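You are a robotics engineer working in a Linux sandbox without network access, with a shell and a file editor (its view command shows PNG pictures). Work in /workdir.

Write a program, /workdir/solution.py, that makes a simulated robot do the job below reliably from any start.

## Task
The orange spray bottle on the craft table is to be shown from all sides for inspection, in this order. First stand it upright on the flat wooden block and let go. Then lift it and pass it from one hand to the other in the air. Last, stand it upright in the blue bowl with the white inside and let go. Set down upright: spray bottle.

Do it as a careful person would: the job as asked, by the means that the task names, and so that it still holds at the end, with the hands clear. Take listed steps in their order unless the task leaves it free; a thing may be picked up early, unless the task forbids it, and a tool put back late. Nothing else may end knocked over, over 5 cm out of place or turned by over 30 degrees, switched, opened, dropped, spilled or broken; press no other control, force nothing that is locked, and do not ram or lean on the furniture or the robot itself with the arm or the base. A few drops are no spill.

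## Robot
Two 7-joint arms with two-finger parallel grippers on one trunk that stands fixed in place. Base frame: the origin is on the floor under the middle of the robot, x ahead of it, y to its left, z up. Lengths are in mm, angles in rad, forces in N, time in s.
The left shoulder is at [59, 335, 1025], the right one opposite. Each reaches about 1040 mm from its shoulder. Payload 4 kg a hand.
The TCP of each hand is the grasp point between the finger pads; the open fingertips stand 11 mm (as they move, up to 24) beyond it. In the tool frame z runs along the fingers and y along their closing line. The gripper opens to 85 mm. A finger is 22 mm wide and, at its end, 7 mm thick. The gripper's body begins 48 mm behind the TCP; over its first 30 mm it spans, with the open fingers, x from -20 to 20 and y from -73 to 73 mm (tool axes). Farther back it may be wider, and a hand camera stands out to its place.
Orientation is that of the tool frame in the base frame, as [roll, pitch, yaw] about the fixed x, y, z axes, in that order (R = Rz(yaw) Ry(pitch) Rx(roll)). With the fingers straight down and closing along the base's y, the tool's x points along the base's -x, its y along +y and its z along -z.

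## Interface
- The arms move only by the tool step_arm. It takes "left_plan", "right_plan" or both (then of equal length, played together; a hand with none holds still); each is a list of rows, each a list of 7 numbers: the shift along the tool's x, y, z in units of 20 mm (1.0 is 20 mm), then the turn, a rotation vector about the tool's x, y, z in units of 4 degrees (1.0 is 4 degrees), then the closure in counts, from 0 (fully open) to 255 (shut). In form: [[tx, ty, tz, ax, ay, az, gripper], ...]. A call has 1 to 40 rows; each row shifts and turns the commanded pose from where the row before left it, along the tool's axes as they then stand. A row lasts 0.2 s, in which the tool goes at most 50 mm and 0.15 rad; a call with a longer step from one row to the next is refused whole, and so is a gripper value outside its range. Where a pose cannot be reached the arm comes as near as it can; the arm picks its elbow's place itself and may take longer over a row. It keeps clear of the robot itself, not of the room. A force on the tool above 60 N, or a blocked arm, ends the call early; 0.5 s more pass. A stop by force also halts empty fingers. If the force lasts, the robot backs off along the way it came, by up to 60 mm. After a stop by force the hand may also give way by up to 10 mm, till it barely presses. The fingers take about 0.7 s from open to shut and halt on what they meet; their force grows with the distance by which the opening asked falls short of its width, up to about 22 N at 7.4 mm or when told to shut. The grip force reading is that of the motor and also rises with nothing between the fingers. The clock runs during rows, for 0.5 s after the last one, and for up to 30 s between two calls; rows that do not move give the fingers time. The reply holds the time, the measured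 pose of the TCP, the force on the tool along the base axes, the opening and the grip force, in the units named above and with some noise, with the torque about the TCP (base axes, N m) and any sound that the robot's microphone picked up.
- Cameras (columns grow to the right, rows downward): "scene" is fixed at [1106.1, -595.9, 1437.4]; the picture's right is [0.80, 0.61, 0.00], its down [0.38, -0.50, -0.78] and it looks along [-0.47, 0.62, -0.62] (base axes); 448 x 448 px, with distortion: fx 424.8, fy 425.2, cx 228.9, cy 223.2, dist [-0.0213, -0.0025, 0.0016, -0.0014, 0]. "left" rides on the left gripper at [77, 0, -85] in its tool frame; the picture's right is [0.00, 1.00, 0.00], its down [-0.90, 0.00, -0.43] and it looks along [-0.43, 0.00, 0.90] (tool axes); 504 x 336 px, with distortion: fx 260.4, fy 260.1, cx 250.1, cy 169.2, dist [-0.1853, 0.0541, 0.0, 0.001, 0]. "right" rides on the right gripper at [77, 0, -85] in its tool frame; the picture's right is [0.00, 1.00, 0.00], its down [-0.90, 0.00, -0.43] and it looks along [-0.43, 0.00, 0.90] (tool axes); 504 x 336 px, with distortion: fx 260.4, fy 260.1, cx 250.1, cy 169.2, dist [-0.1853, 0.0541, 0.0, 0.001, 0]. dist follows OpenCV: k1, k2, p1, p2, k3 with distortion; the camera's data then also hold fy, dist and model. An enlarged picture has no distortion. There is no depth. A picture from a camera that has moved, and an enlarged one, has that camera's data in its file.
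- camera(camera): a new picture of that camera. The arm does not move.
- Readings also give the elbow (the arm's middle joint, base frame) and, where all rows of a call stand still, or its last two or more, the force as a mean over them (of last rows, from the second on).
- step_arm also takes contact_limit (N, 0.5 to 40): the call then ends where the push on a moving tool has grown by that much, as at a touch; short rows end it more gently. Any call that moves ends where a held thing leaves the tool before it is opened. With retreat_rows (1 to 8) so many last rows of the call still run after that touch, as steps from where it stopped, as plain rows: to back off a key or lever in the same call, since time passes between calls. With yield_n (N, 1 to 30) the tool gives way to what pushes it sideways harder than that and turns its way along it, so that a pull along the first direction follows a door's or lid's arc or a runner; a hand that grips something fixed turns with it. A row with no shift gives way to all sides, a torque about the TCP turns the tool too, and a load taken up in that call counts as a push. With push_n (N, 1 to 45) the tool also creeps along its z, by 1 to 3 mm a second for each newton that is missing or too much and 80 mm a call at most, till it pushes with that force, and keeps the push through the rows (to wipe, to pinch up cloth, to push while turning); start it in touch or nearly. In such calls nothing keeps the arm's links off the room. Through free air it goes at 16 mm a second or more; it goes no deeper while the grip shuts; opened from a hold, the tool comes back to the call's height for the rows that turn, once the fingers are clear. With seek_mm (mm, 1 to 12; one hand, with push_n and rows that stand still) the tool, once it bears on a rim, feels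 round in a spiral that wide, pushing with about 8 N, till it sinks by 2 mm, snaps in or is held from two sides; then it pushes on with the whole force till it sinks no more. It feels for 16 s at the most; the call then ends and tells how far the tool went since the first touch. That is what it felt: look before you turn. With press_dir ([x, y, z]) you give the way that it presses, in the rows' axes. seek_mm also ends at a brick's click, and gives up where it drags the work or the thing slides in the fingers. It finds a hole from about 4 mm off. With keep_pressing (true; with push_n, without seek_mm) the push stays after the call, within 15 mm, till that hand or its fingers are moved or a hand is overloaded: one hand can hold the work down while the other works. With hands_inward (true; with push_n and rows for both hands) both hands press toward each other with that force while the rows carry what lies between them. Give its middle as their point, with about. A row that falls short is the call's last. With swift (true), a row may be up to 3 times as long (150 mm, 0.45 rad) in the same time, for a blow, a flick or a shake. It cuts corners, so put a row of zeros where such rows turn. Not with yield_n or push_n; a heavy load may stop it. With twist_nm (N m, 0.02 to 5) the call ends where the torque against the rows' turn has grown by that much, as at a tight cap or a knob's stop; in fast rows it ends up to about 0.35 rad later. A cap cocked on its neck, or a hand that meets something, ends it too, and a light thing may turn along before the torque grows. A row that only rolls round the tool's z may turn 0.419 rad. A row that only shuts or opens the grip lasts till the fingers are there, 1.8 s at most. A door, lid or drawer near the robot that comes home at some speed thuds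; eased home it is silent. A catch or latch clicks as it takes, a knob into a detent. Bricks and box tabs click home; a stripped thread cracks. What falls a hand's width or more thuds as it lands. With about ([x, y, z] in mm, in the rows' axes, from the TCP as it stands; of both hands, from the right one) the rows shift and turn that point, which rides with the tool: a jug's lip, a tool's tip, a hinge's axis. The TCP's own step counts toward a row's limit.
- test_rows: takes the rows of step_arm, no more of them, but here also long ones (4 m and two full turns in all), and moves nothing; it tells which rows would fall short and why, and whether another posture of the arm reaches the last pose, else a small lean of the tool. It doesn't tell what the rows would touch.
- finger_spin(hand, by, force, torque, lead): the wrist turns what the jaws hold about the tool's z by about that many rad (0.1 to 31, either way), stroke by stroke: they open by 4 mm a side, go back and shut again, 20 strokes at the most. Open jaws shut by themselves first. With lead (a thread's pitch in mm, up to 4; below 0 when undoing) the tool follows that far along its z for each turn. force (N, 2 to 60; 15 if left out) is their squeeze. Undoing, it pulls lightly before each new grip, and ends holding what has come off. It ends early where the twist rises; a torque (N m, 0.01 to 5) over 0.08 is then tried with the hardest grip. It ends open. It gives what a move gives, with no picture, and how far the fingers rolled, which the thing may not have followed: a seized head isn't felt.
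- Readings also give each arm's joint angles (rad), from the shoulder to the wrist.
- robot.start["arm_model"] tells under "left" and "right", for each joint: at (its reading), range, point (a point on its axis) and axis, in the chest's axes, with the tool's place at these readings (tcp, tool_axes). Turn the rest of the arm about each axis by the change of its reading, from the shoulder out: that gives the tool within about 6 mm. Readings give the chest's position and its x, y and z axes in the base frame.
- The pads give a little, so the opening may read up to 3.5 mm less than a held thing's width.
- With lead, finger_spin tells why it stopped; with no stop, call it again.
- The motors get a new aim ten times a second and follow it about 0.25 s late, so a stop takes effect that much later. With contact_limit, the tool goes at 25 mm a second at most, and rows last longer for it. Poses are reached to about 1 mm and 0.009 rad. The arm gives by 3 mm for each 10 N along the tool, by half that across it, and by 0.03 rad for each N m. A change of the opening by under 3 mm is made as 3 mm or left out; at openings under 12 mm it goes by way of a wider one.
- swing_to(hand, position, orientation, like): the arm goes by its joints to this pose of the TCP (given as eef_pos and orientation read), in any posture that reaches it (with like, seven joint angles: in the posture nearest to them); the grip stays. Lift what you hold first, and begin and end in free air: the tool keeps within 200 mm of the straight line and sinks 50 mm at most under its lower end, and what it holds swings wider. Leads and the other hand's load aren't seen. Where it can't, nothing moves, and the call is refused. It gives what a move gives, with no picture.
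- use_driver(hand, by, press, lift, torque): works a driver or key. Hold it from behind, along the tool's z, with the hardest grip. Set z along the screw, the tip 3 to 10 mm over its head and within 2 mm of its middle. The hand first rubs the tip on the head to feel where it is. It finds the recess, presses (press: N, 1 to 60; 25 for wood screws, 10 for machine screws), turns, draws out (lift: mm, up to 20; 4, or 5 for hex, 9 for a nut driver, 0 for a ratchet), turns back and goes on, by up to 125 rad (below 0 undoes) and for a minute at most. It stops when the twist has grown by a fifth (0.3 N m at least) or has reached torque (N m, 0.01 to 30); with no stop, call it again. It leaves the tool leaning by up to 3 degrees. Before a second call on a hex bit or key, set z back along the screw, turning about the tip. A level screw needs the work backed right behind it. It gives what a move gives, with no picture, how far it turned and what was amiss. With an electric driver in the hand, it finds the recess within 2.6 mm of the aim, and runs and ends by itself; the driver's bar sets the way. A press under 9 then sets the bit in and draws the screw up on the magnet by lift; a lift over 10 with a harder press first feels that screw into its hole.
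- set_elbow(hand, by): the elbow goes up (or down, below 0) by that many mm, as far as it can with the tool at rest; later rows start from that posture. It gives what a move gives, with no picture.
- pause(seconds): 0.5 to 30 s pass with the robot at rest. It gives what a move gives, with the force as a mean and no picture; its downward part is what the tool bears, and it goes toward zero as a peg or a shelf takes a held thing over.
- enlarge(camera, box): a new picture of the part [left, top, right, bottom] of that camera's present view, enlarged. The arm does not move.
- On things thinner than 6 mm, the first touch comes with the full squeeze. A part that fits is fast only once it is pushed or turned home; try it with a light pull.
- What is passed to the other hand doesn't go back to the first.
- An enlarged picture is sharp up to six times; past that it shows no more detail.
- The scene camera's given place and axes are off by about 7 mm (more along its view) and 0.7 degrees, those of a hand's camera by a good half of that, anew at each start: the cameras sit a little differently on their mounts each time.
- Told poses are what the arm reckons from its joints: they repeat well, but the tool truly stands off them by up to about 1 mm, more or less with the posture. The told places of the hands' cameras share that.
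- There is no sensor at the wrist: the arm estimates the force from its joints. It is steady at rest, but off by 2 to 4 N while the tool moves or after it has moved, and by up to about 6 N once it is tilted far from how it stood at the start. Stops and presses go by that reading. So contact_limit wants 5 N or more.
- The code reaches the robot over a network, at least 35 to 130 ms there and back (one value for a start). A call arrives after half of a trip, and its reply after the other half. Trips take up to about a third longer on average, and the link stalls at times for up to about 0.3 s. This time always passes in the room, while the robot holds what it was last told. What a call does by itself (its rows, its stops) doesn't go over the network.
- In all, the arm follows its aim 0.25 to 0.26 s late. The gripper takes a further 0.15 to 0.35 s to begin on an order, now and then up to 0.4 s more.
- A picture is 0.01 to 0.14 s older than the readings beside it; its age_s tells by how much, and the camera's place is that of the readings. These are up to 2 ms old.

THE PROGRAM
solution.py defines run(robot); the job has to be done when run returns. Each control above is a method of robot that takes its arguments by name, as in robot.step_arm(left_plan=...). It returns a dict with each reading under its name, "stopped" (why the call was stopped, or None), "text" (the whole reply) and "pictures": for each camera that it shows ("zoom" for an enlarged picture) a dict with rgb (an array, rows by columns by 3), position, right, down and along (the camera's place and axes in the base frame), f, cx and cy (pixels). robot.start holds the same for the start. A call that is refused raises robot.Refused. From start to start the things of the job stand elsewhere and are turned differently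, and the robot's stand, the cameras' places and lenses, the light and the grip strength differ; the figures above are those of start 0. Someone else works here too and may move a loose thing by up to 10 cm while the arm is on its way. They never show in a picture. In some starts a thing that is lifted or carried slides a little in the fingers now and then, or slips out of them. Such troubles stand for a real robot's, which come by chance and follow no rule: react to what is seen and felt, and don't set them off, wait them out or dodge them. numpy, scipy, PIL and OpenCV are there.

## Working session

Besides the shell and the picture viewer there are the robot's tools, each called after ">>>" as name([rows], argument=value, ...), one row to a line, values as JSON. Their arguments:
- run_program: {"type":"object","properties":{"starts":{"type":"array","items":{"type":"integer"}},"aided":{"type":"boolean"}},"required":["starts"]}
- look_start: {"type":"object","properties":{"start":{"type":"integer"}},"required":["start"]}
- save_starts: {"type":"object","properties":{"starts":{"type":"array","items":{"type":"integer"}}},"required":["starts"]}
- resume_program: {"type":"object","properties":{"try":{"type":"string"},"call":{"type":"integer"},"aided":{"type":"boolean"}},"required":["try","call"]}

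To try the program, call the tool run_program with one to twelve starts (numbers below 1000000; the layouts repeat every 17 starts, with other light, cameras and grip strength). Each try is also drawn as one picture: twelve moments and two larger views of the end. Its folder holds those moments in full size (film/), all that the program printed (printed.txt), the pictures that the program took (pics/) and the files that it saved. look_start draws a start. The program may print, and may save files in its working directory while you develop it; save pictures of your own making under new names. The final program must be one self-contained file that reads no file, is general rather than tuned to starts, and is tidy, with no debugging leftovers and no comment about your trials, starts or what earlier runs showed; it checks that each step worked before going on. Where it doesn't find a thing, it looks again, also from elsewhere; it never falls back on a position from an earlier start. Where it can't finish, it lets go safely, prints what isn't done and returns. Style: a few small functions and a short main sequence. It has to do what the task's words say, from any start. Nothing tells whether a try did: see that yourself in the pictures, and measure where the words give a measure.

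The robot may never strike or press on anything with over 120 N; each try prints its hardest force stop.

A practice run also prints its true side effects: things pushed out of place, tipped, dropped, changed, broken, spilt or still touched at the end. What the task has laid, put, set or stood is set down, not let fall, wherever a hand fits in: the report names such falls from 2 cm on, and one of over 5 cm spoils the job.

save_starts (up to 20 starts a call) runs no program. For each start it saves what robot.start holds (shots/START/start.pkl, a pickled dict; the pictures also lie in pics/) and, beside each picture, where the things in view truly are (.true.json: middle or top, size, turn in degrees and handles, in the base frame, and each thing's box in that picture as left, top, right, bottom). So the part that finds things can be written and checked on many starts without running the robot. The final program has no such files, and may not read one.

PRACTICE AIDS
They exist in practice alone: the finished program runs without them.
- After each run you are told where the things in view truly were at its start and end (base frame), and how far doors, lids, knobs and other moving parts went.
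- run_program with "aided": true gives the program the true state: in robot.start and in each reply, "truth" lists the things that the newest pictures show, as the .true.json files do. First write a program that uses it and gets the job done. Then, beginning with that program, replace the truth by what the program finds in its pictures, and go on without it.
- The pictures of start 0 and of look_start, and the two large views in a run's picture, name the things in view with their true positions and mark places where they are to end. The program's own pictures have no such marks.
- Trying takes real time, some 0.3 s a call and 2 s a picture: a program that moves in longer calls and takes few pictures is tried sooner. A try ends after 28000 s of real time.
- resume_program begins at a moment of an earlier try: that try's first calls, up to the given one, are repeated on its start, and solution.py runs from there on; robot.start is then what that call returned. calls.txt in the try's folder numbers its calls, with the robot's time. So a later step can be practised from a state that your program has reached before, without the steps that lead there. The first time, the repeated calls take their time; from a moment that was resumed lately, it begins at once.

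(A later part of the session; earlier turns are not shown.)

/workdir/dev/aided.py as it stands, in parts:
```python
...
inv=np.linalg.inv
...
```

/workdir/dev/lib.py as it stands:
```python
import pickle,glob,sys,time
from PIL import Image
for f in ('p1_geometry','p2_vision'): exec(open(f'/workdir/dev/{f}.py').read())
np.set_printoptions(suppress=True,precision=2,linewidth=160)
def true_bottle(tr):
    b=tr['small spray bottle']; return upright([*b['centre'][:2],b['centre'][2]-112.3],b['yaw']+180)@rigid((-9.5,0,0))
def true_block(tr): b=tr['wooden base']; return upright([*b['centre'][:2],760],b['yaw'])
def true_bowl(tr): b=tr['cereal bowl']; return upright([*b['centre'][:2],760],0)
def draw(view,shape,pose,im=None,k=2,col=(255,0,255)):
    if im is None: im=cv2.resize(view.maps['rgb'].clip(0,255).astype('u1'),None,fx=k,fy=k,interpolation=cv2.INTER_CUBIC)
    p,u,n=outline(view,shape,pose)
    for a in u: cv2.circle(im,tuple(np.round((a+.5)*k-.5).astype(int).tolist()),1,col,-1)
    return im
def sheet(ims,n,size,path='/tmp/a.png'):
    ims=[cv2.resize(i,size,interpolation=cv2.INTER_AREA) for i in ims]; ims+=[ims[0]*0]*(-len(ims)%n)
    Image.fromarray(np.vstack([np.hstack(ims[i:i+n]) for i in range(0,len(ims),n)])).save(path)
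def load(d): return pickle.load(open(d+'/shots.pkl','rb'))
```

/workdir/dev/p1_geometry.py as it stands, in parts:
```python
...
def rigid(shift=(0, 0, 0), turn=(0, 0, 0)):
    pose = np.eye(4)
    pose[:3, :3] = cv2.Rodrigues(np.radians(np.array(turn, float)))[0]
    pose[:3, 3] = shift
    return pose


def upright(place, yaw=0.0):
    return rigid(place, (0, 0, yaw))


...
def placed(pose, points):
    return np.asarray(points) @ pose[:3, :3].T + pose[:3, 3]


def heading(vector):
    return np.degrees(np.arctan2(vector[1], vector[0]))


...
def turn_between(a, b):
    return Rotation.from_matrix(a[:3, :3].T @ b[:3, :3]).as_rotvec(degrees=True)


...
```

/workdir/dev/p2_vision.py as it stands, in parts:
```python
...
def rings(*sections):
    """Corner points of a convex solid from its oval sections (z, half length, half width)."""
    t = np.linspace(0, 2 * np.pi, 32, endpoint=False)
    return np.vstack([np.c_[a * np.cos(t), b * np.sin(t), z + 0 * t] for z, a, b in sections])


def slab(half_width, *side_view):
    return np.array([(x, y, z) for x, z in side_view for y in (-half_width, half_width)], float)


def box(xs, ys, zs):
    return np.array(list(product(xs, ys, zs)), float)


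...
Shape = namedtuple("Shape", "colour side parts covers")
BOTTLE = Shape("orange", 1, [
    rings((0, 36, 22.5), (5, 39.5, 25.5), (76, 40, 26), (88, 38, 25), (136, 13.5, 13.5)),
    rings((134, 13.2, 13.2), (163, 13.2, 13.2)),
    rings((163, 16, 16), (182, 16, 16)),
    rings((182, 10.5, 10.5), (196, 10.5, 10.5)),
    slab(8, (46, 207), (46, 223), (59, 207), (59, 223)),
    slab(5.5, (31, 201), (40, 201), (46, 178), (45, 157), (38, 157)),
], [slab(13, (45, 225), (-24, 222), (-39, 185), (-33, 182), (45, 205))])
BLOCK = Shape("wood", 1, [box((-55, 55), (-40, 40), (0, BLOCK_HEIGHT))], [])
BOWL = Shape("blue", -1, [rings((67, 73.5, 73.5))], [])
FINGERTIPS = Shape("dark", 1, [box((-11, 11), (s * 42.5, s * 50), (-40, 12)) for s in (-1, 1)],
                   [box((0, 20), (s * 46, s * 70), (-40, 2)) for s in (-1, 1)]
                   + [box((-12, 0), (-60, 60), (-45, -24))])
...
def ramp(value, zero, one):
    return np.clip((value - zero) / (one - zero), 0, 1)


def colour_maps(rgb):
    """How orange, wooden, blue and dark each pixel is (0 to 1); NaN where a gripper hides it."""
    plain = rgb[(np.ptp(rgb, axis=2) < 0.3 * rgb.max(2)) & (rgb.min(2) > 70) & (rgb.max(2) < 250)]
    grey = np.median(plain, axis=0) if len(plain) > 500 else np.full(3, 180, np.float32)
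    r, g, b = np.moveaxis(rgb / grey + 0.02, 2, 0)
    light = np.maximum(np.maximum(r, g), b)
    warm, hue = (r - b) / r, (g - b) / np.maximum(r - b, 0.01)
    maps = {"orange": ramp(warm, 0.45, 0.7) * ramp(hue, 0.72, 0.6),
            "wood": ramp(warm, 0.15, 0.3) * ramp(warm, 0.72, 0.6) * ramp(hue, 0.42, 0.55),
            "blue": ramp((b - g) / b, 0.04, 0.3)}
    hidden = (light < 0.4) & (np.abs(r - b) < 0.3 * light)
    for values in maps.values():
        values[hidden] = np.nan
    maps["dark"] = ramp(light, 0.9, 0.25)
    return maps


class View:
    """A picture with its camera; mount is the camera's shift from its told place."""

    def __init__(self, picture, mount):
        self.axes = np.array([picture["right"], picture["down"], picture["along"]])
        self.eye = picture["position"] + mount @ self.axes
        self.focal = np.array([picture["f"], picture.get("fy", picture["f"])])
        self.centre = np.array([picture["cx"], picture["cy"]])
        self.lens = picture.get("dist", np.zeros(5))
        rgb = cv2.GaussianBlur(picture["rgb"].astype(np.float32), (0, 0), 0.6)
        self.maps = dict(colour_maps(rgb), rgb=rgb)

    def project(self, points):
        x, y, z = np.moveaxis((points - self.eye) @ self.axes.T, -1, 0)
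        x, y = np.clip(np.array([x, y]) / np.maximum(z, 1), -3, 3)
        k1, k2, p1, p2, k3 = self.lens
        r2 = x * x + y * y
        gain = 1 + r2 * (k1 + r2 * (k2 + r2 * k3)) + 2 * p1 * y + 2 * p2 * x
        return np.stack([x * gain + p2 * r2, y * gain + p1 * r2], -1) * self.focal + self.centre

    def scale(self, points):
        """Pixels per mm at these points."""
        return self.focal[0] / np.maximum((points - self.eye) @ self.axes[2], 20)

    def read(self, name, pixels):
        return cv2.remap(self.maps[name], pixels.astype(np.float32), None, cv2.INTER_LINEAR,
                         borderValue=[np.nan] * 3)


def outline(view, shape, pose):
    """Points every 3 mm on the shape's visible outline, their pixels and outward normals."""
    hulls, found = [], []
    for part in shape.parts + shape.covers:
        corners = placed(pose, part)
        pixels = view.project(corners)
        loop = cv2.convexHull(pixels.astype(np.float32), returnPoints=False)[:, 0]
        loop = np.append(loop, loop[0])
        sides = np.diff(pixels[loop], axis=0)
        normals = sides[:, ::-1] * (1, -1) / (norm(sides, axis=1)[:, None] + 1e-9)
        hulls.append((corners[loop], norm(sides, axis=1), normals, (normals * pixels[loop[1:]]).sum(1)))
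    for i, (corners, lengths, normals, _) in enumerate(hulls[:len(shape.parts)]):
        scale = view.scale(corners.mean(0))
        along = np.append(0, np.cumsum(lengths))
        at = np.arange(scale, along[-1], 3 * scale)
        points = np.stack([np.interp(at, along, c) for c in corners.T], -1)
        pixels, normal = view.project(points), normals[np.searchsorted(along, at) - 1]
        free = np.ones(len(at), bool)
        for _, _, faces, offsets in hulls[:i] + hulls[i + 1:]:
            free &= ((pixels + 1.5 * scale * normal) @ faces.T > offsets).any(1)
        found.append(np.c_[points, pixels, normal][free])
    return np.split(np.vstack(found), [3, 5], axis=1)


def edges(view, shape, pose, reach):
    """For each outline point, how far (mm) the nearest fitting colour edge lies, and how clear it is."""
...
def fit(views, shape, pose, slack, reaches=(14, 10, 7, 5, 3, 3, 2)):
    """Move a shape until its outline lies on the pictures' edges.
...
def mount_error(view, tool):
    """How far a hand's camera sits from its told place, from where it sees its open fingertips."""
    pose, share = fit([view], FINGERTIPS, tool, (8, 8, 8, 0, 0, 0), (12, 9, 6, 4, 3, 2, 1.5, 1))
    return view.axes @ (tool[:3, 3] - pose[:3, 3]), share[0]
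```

View /tmp/a.png

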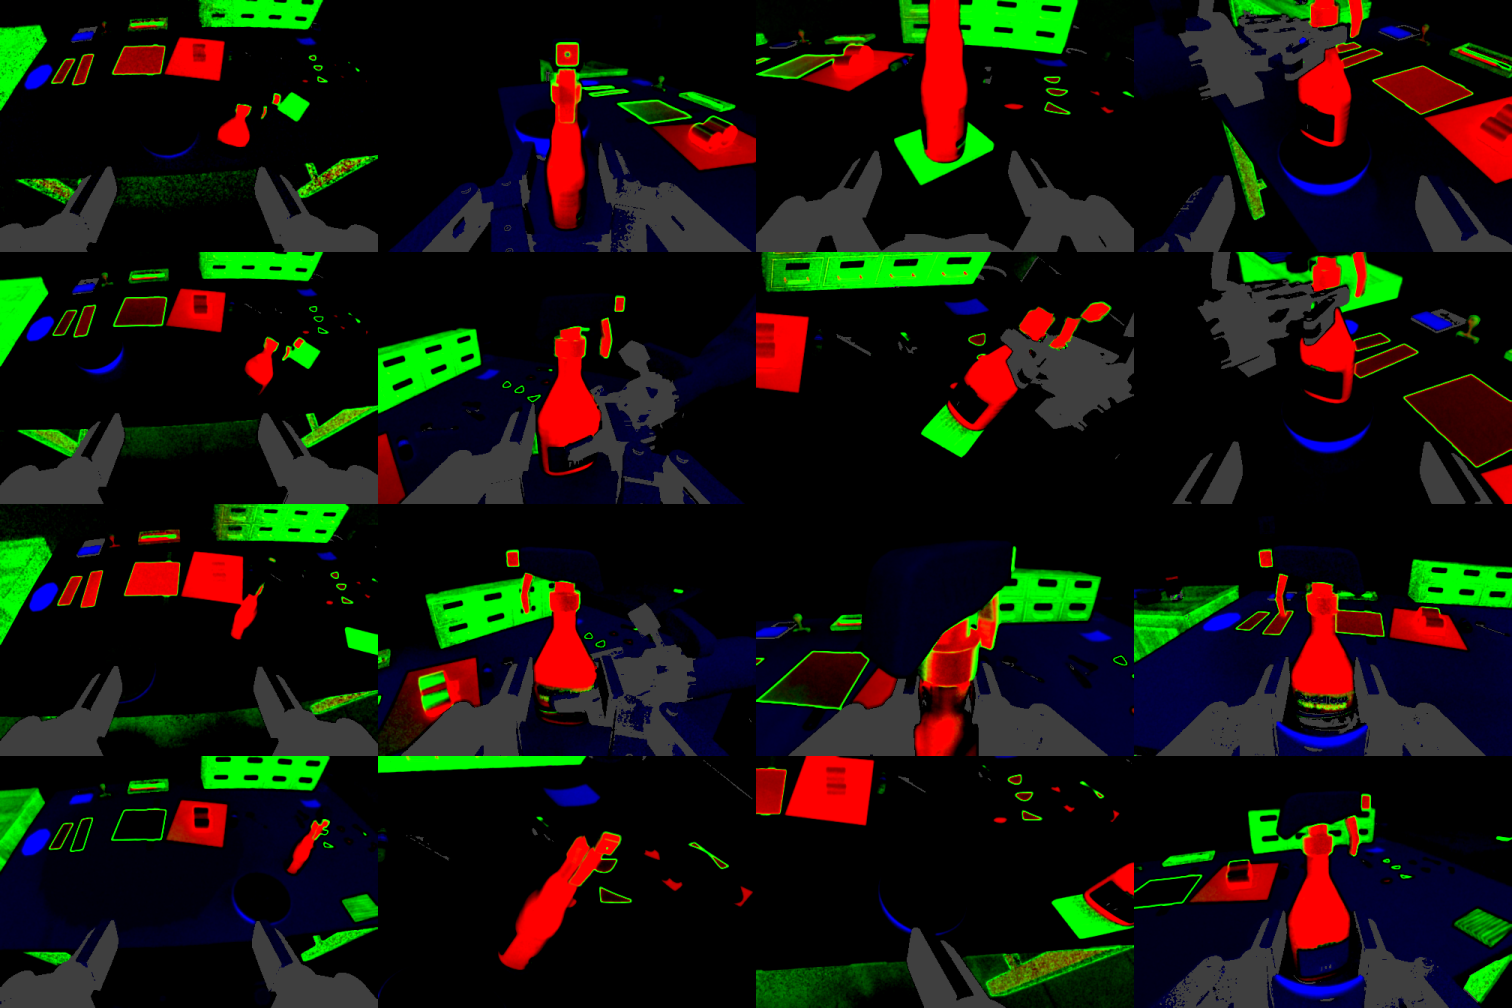

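```bash
cd /workdir; python3 - <<'E'
s=open('dev/p2_vision.py').read()
i=s.index('def colour_maps'); j=s.index('class View')
s=s[:i]+'''def white_point(rgb):
    """The table's colour in this picture: the coolest of the light, plain pixels."""
    rgb = rgb[::3, ::3].reshape(-1, 3)
    plain = rgb[(np.ptp(rgb, axis=1) < 0.3 * rgb.max(1)) & (rgb.min(1) > 90) & (rgb.max(1) < 250)]
    if len(plain) < 100:
        return np.full(3, 180, np.float32)
    cool = plain[:, 2] / plain[:, 0]
    return np.median(plain[cool >= np.median(cool)], axis=0)


def colour_maps(rgb):
    """How orange, wooden, blue and dark each pixel is (0 to 1); NaN where a gripper hides it."""
    r, g, b = np.moveaxis(rgb / white_point(rgb) + 0.02, 2, 0)
    light = np.maximum(np.maximum(r, g), b)
    warm, hue = (r - b) / r, (g - b) / np.maximum(r - b, 0.01)
    wood = ramp(warm, 0.15, 0.3) * ramp(warm, 0.74, 0.62) * ramp(hue, 0.42, 0.55)
    maps = {"orange": ramp(warm, 0.45, 0.7) * ramp(hue, 0.72, 0.6),
            "wood": cv2.morphologyEx(wood, cv2.MORPH_OPEN, np.ones((5, 5))),
            "blue": ramp((b - g) / b, 0.04, 0.3)}
    hidden = (light < 0.4) & (np.abs(r - b) < 0.3 * light)
    for values in maps.values():
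        values[hidden] = np.nan
    maps["dark"] = ramp(light, 0.9, 0.25)
    return maps


'''+s[j:]
open('dev/p2_vision.py','w').write(s)
E
cat > /tmp/a.py <<'E'
exec(open('dev/lib.py').read())
ims=[];MM=[];E={}
for d in sorted(glob.glob('runs/00[67]_*')):
    S=load(d); mount={}
    for c in ('left','right'):
        res=[]
        for x in S:
            if x['cam']==c and x['opening'][c]>84 and x['tag'] in('home','prebody','end'):
                v=View(x['pic'],np.zeros(3)); m,q=mount_error(v,x['tool'][c]); res.append([*m,q])
                if x['tag']!='end' and len(ims)<8: ims.append(draw(View(x['pic'],m),FINGERTIPS,x['tool'][c])[340:620,160:840])
        res=np.array(res); mount[c]=res[res[:,3].argmax(),:3]; MM.append(mount[c])
        if c=='right': print(d[9:],c,*res.round(1))
    for x in S:
        if x['cam']=='scene' or x['truth']['small spray bottle']['tilt']>2: continue
        v=View(x['pic'],mount[x['cam']]); F=upright((0,0,0),heading(v.axes[2]))[:3,:3]
        for tag,sh,tp,sl in [('homez',BOTTLE,true_bottle,(20,20,0,0,0,20)),('pre',BOTTLE,true_bottle,(20,20,10,0,0,20)),('prebody',BOTTLE,true_bottle,(20,20,0,0,0,20)),('hand',BOTTLE,true_bottle,(20,20,20,10,10,20)),('overbowl',BOWL,true_bowl,(20,20,0,0,0,0)),('home',BOWL,true_bowl,(20,20,0,0,0,0)),('home',BLOCK,true_block,(20,20,0,0,0,20))]:
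            if x['tag']==tag and not(tag=='hand' and x['cam']=='right'):
                B=tp(x['truth']); P,q=fit([v],sh,rigid((4,-4,0))@B,sl)
                E.setdefault(tag+sh.colour,[]).append([*(placed(P,[0,0,150])-placed(B,[0,0,150]))@F,*turn_between(B,P),q[0]])
print('mount mean',np.mean(MM,0),np.std(MM,0))
for k,e in E.items(): print(k,len(e),'med',np.median(e,0),'sd',np.std(e,0),'max',np.abs(e).max(0),'minq',np.min(e,0)[-1].round(2))
sheet(ims,2,(680,280))
E
time python3 /tmp/a.py
```

```text
start0 right [ 0.7 -0.  -4.2  0.8] [ 0.6  0.7 -4.   0.9] [ 0.8  0.7 -4.1  0.7]
start11 right [ 7.5  2.4 -1.3  0.9] [ 7.4  1.4 -1.   1. ] [ 7.6  2.5 -1.   0.8]
start5 right [ 2.6 -0.2  4.7  0.8] [ 2.3 -0.7  4.3  0.9] [2.2 0.3 3.9 0.8]
start7 right [-1.2  2.6  6.8  0.9] [-1.1  2.8  6.5  0.9] [-1.1  3.1  6.6  0.8]
start1 right [-0.7  3.7 -3.7  0.8] [-0.9  3.8 -3.6  1. ] [-1.1  5.1 -4.1  0.9]
start10 right [-1.4 -0.4  5.9  1. ] [-1.4 -0.5  6.6  0.9] [-1.2 -0.4  5.8  0.8]
start12 right [ 2.5 -1.3 -2.9  0.9] [ 2.2 -0.3 -3.1  0.9] [ 2.2 -0.2 -3.9  0.9]
start13 right [ 0.4 -2.3  9.8  0.9] [ 0.7 -2.8  9.7  0.8] [ 0.3 -2.2 10.2  0.8]
start14 right [1.4 2.  4.9 0.8] [1.3 2.9 4.7 0.8] [1.1 2.2 4.1 0.9]
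start15 right [-1.1  1.1  1.1  0.9] [-1.   0.9  1.3  0.9] [-1.1  0.9  0.5  0.9]
start2 right [ 1.3 -4.   2.   0.9] [ 1.5 -4.4  2.3  1. ]
start3 right [-2.1 -3.6 -6.5  0.9] [-1.9 -3.5 -6.1  0.9] [-2.2 -3.6 -6.6  0.9]
start4 right [-1.9 -1.2 -5.6  0.8] [-1.8 -1.8 -5.4  0.9] [-2.1 -1.5 -5.7  0.8]
start6 right [ 1.4 -3.6  7.2  0.8] [ 1.1 -4.   6.6  0.9] [ 1.  -3.4  6.9  0.8]
start8 right [-0.8  3.7  1.5  0.9] [-0.4  3.4  1.5  1. ] [-0.7  4.2  1.1  0.9]
start9 right [-1.9 -0.5 -6.2  0.8] [-1.9 -1.2 -5.9  1. ] [-2.1 -0.7 -6.3  0.8]
mount mean [ 0.28 -0.83  1.43] [2.07 2.26 4.48]
homeblue 32 med [1.94 0.2  0.   0.   0.   0.   0.3 ] sd [2.69 2.65 0.   0.   0.   0.   0.08] max [8.14 8.48 0.   0.   0.   0.   0.39] minq 0.09
homewood 32 med [ 1.91  0.17  0.    0.    0.   -0.02  0.97] sd [2.96 2.68 0.   0.   0.   0.56 0.18] max [8.63 8.13 0.   0.   0.   1.31 0.99] minq 0.27
homezorange 32 med [0.12 0.4  0.   0.   0.   0.08 0.77] sd [2.83 2.37 0.   0.   0.   1.95 0.1 ] max [7.34 5.27 0.   0.   0.   5.72 0.88] minq 0.45
preorange 16 med [ 2.14  0.14 -1.45  0.    0.   -1.03  0.7 ] sd [1.48 0.63 1.76 0.   0.   3.04 0.06] max [4.1  1.52 4.13 0.   0.   6.09 0.8 ] minq 0.59
prebodyorange 16 med [ 1.31  0.14  0.    0.    0.   -0.54  0.66] sd [1.17 0.67 0.   0.   0.   3.79 0.06] max [3.11 1.27 0.   0.   0.   6.12 0.75] minq 0.52
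handorange 15 med [ 4.54  0.35 -1.83 -0.42  0.55 -0.12  0.78] sd [5.97 1.39 2.76 1.16 0.65 2.39 0.1 ] max [28.17  3.01 12.56  1.72  2.23  4.11  0.86] minq 0.43
overbowlblue 15 med [ 3.1  -0.05  0.    0.    0.    0.    0.39] sd [1.63 1.14 0.   0.   0.   0.   0.03] max [5.91 3.09 0.   0.   0.   0.   0.47] minq 0.36
real	0m6.152s
user	0m6.205s
sys	0m0.114s
```

View /tmp/a.png

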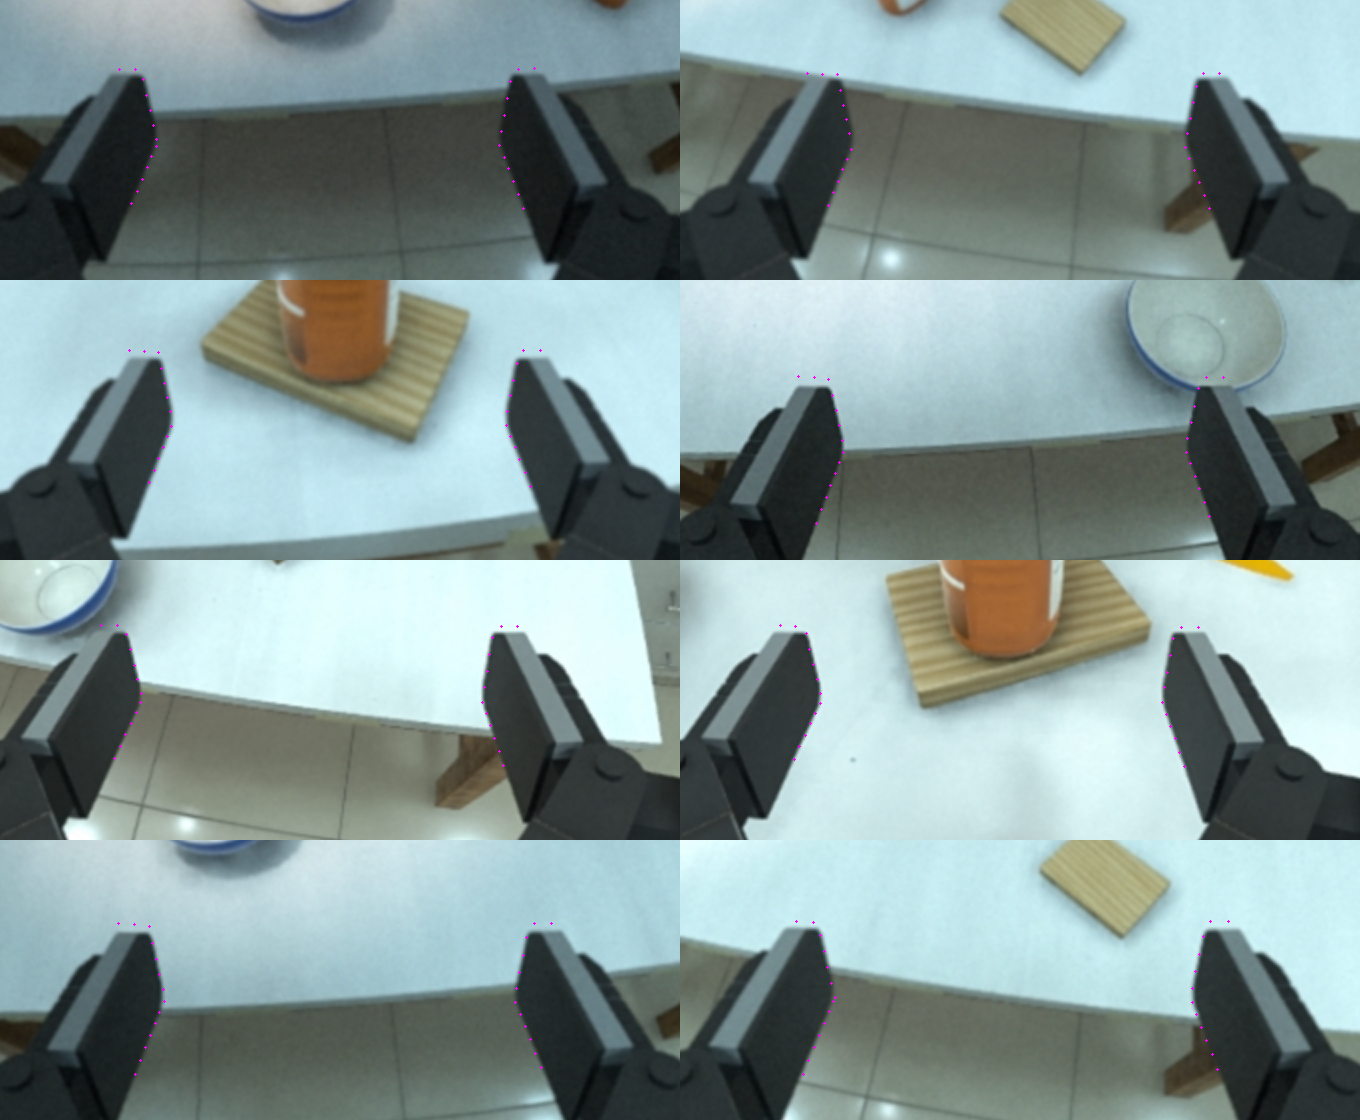

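```bash
cd /workdir; python3 - <<'E'
s=open('dev/p2_vision.py').read()
s=s.replace("at = np.arange(scale, along[-1], 3 * scale)","at = np.arange(scale, along[-1], 2 * scale)").replace("every 3 mm","every 2 mm")
s=s.replace("def slab(half_width, *side_view):\n    return np.array([(x, y, z) for x, z in side_view for y in (-half_width, half_width)], float)","def slab(ys, *side_view):\n    return np.array([(x, y, z) for x, z in side_view for y in ys], float)")
s=s.replace("slab(8,","slab((-8, 8),").replace("slab(5.5,","slab((-5.5, 5.5),").replace("slab(13,","slab((-13, 13),")
open('dev/p2_vision.py','w').write(s)
E
cat > /tmp/a.py <<'E'
exec(open('dev/lib.py').read())
D=[]
for d in sorted(glob.glob('runs/00[67]_*')):
    for x in load(d):
        if x['tag']=='prebody' or (x['tag']=='home' and x['cam']=='left'): D.append((View(x['pic'],np.zeros(3)),x['tool'][x['cam']]))
for hw in (10,10.5,11):
  for ch in (0,1,2):
    sh=Shape('dark',1,[slab((s*42.5,s*50),(-hw,-40),(hw,-40),(hw,11-ch),(hw-ch,11),(ch-hw,11),(-hw,11-ch)) for s in(-1,1)],FINGERTIPS.covers)
    R=[];M=[]
    for v,T in D:
        P,q=fit([v],sh,T,(8,8,8,0,0,0),(12,9,6,4,3,2,2,1.5)); p,n,miss,c=edges(v,sh,P,2); l=placed(inv(P),p); top=(np.abs(l[:,1])>44)
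        R.append([np.average(np.abs(miss),weights=c),np.median(miss[top])]); M.append(v.axes@(T[:3,3]-P[:3,3]))
    print(hw,ch,np.median(R,0),np.mean(M,0))
E
time python3 /tmp/a.py
```

```text
10 0 [ 0.15 -0.2 ] [ 0.29 -1.29  0.11]
10 1 [0.1  0.01] [ 0.3  -0.98 -0.1 ]
10 2 [0.14 0.18] [ 0.3  -0.65 -0.32]
10.5 0 [ 0.25 -0.59] [ 0.3  -1.11  0.51]
10.5 1 [ 0.18 -0.26] [ 0.3  -0.98  0.4 ]
10.5 2 [ 0.1  -0.06] [ 0.3  -0.67  0.13]
11 0 [ 0.37 -1.42] [ 0.3  -0.67  0.75]
11 1 [ 0.31 -0.7 ] [ 0.3  -0.78  0.79]
11 2 [ 0.2  -0.37] [ 0.3  -0.63  0.6 ]
real	0m3.717s
user	0m3.760s
sys	0m0.123s
```

```bash
cd /workdir; python3 - <<'E'
s=open('dev/p2_vision.py').read()
i=s.index('FINGERTIPS = '); j=s.index('\n\n\n# ---',i)
s=s[:i]+'''PAD = (-10.5, -40), (10.5, -40), (10.5, 9), (8.5, 11), (-8.5, 11), (-10.5, 9)
FINGERTIPS = Shape("dark", 1, [slab((42.5, 50), *PAD), slab((-42.5, -50), *PAD)], [
    box((0, 20), (46, 70), (-40, 2)), box((0, 20), (-46, -70), (-40, 2)),
    box((-12, 0), (-60, 60), (-45, -24))])'''+s[j:]
open('dev/p2_vision.py','w').write(s)
E
cat > /tmp/a.py <<'E'
exec(open('dev/lib.py').read())
D=[]
for d in sorted(glob.glob('runs/00[67]_*')):
    S=load(d); mount={}
    for x in S:
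        if x['tag']=='prebody' or (x['tag']=='home' and x['cam']=='left'): mount[x['cam']]=mount_error(View(x['pic'],np.zeros(3)),x['tool'][x['cam']])[0]
    for x in S:
        if x['truth']['small spray bottle']['tilt']>1: continue
        if x['tag'] in('pre','prebody') or (x['tag']=='hand' and x['cam']=='left') or (x['tag']=='overbowl' and x['cam']=='right' and 't13' not in d): D.append([View(x['pic'],mount[x['cam']]),true_bottle(x['truth']),x['tag']])
def sup(e,*secs):
    t=np.linspace(0,2*np.pi,32,endpoint=False); c,s=[np.sign(f(t))*np.abs(f(t))**e for f in(np.cos,np.sin)]
    return np.vstack([np.c_[a*c,b*s,z+0*t] for z,a,b in secs])
def model(p):
    return Shape('orange',1,[np.vstack([sup(p['e']/20,(0,p['a0'],p['b0']),(6,p['a1'],p['b1']),(p['z2'],p['a2'],p['b2']),(p['z3'],p['a3'],p['b3'])),rings((p['z4'],p['n']+1,p['n']+1))]),
    rings((130,p['n'],p['n']),(165,p['n'],p['n'])),rings((p['c0'],p['c'],p['c']),(p['c1'],p['c'],p['c'])),rings((180,p['s'],p['s']),(196,p['s'],p['s'])),
    box((p['nx0'],p['nx1']),(-p['ny'],p['ny']),(p['nz0'],p['nz1'])),slab((-p['ty'],p['ty']),(p['t0'],203),(p['t1'],203),(p['t2'],180),(p['t5'],180)),slab((-p['ty'],p['ty']),(p['t2'],180),(p['t5'],180),(p['t3'],p['tz']),(p['t4'],p['tz']))],
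    [slab((-13,13),(45,225),(-24,222),(-30,205),(-16,194),(10,194),(45,205)),slab((-13,13),(-24,222),(-39,185),(-33,182),(-16,194))])
p=dict(e=20,a0=36,b0=22.5,a1=39.5,b1=25.5,z2=76,a2=40,b2=26,z3=88,a3=38,b3=25,z4=136,n=13.2,c0=163,c1=182,c=16,s=10.5,nx0=46,nx1=59,ny=8,nz0=207,nz1=223,ty=6,t0=31,t1=40,t2=46,t5=38,t3=45,t4=38,tz=157)
def cost(p):
    m=model(p); t=0;n=0
    for v,B,tag,P in D:
        _,_,miss,c=edges(v,m,P,3); t+=(c*np.minimum(np.abs(miss),2)).sum(); n+=c.sum()
    return t/n
for it,h in enumerate((1.5,1,.7,.5,.4)):
    for d in D: d[3:]=[fit([d[0]],model(p),d[1],(.5,.5,.5,.3,.3,.3),(5,3,3))[0]]
    c=cost(p)
    for k in p:
        for sg in(1,-1):
            q=dict(p); q[k]+=sg*h; cq=cost(q)
            if cq<c: p,c=q,cq; break
    print(it,round(c,3))
print({k:round(v,1) for k,v in p.items()})
sheet([draw(d[0],model(p),d[3],k=3)[:,380:1130] for d in D[4:12]],4,(420,565))
E
time python3 /tmp/a.py
```

```text
0 0.829
1 0.774
2 0.751
3 0.735
4 0.727
{'e': 15.9, 'a0': 35.9, 'b0': 21.8, 'a1': 41.2, 'b1': 21.8, 'z2': 78.5, 'a2': 38.9, 'b2': 24.5, 'z3': 86.5, 'a3': 38, 'b3': 22.7, 'z4': 135.8, 'n': 13.2, 'c0': 163, 'c1': 179.7, 'c': 16, 's': 11.0, 'nx0': 47.5, 'nx1': 57.5, 'ny': 6.5, 'nz0': 206.4, 'nz1': 220.5, 'ty': 6, 't0': 32.1, 't1': 39, 't2': 46.4, 't5': 39.9, 't3': 44.3, 't4': 39.5, 'tz': 156.3}
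real	0m57.217s
user	0m57.033s
sys	0m0.311s
```

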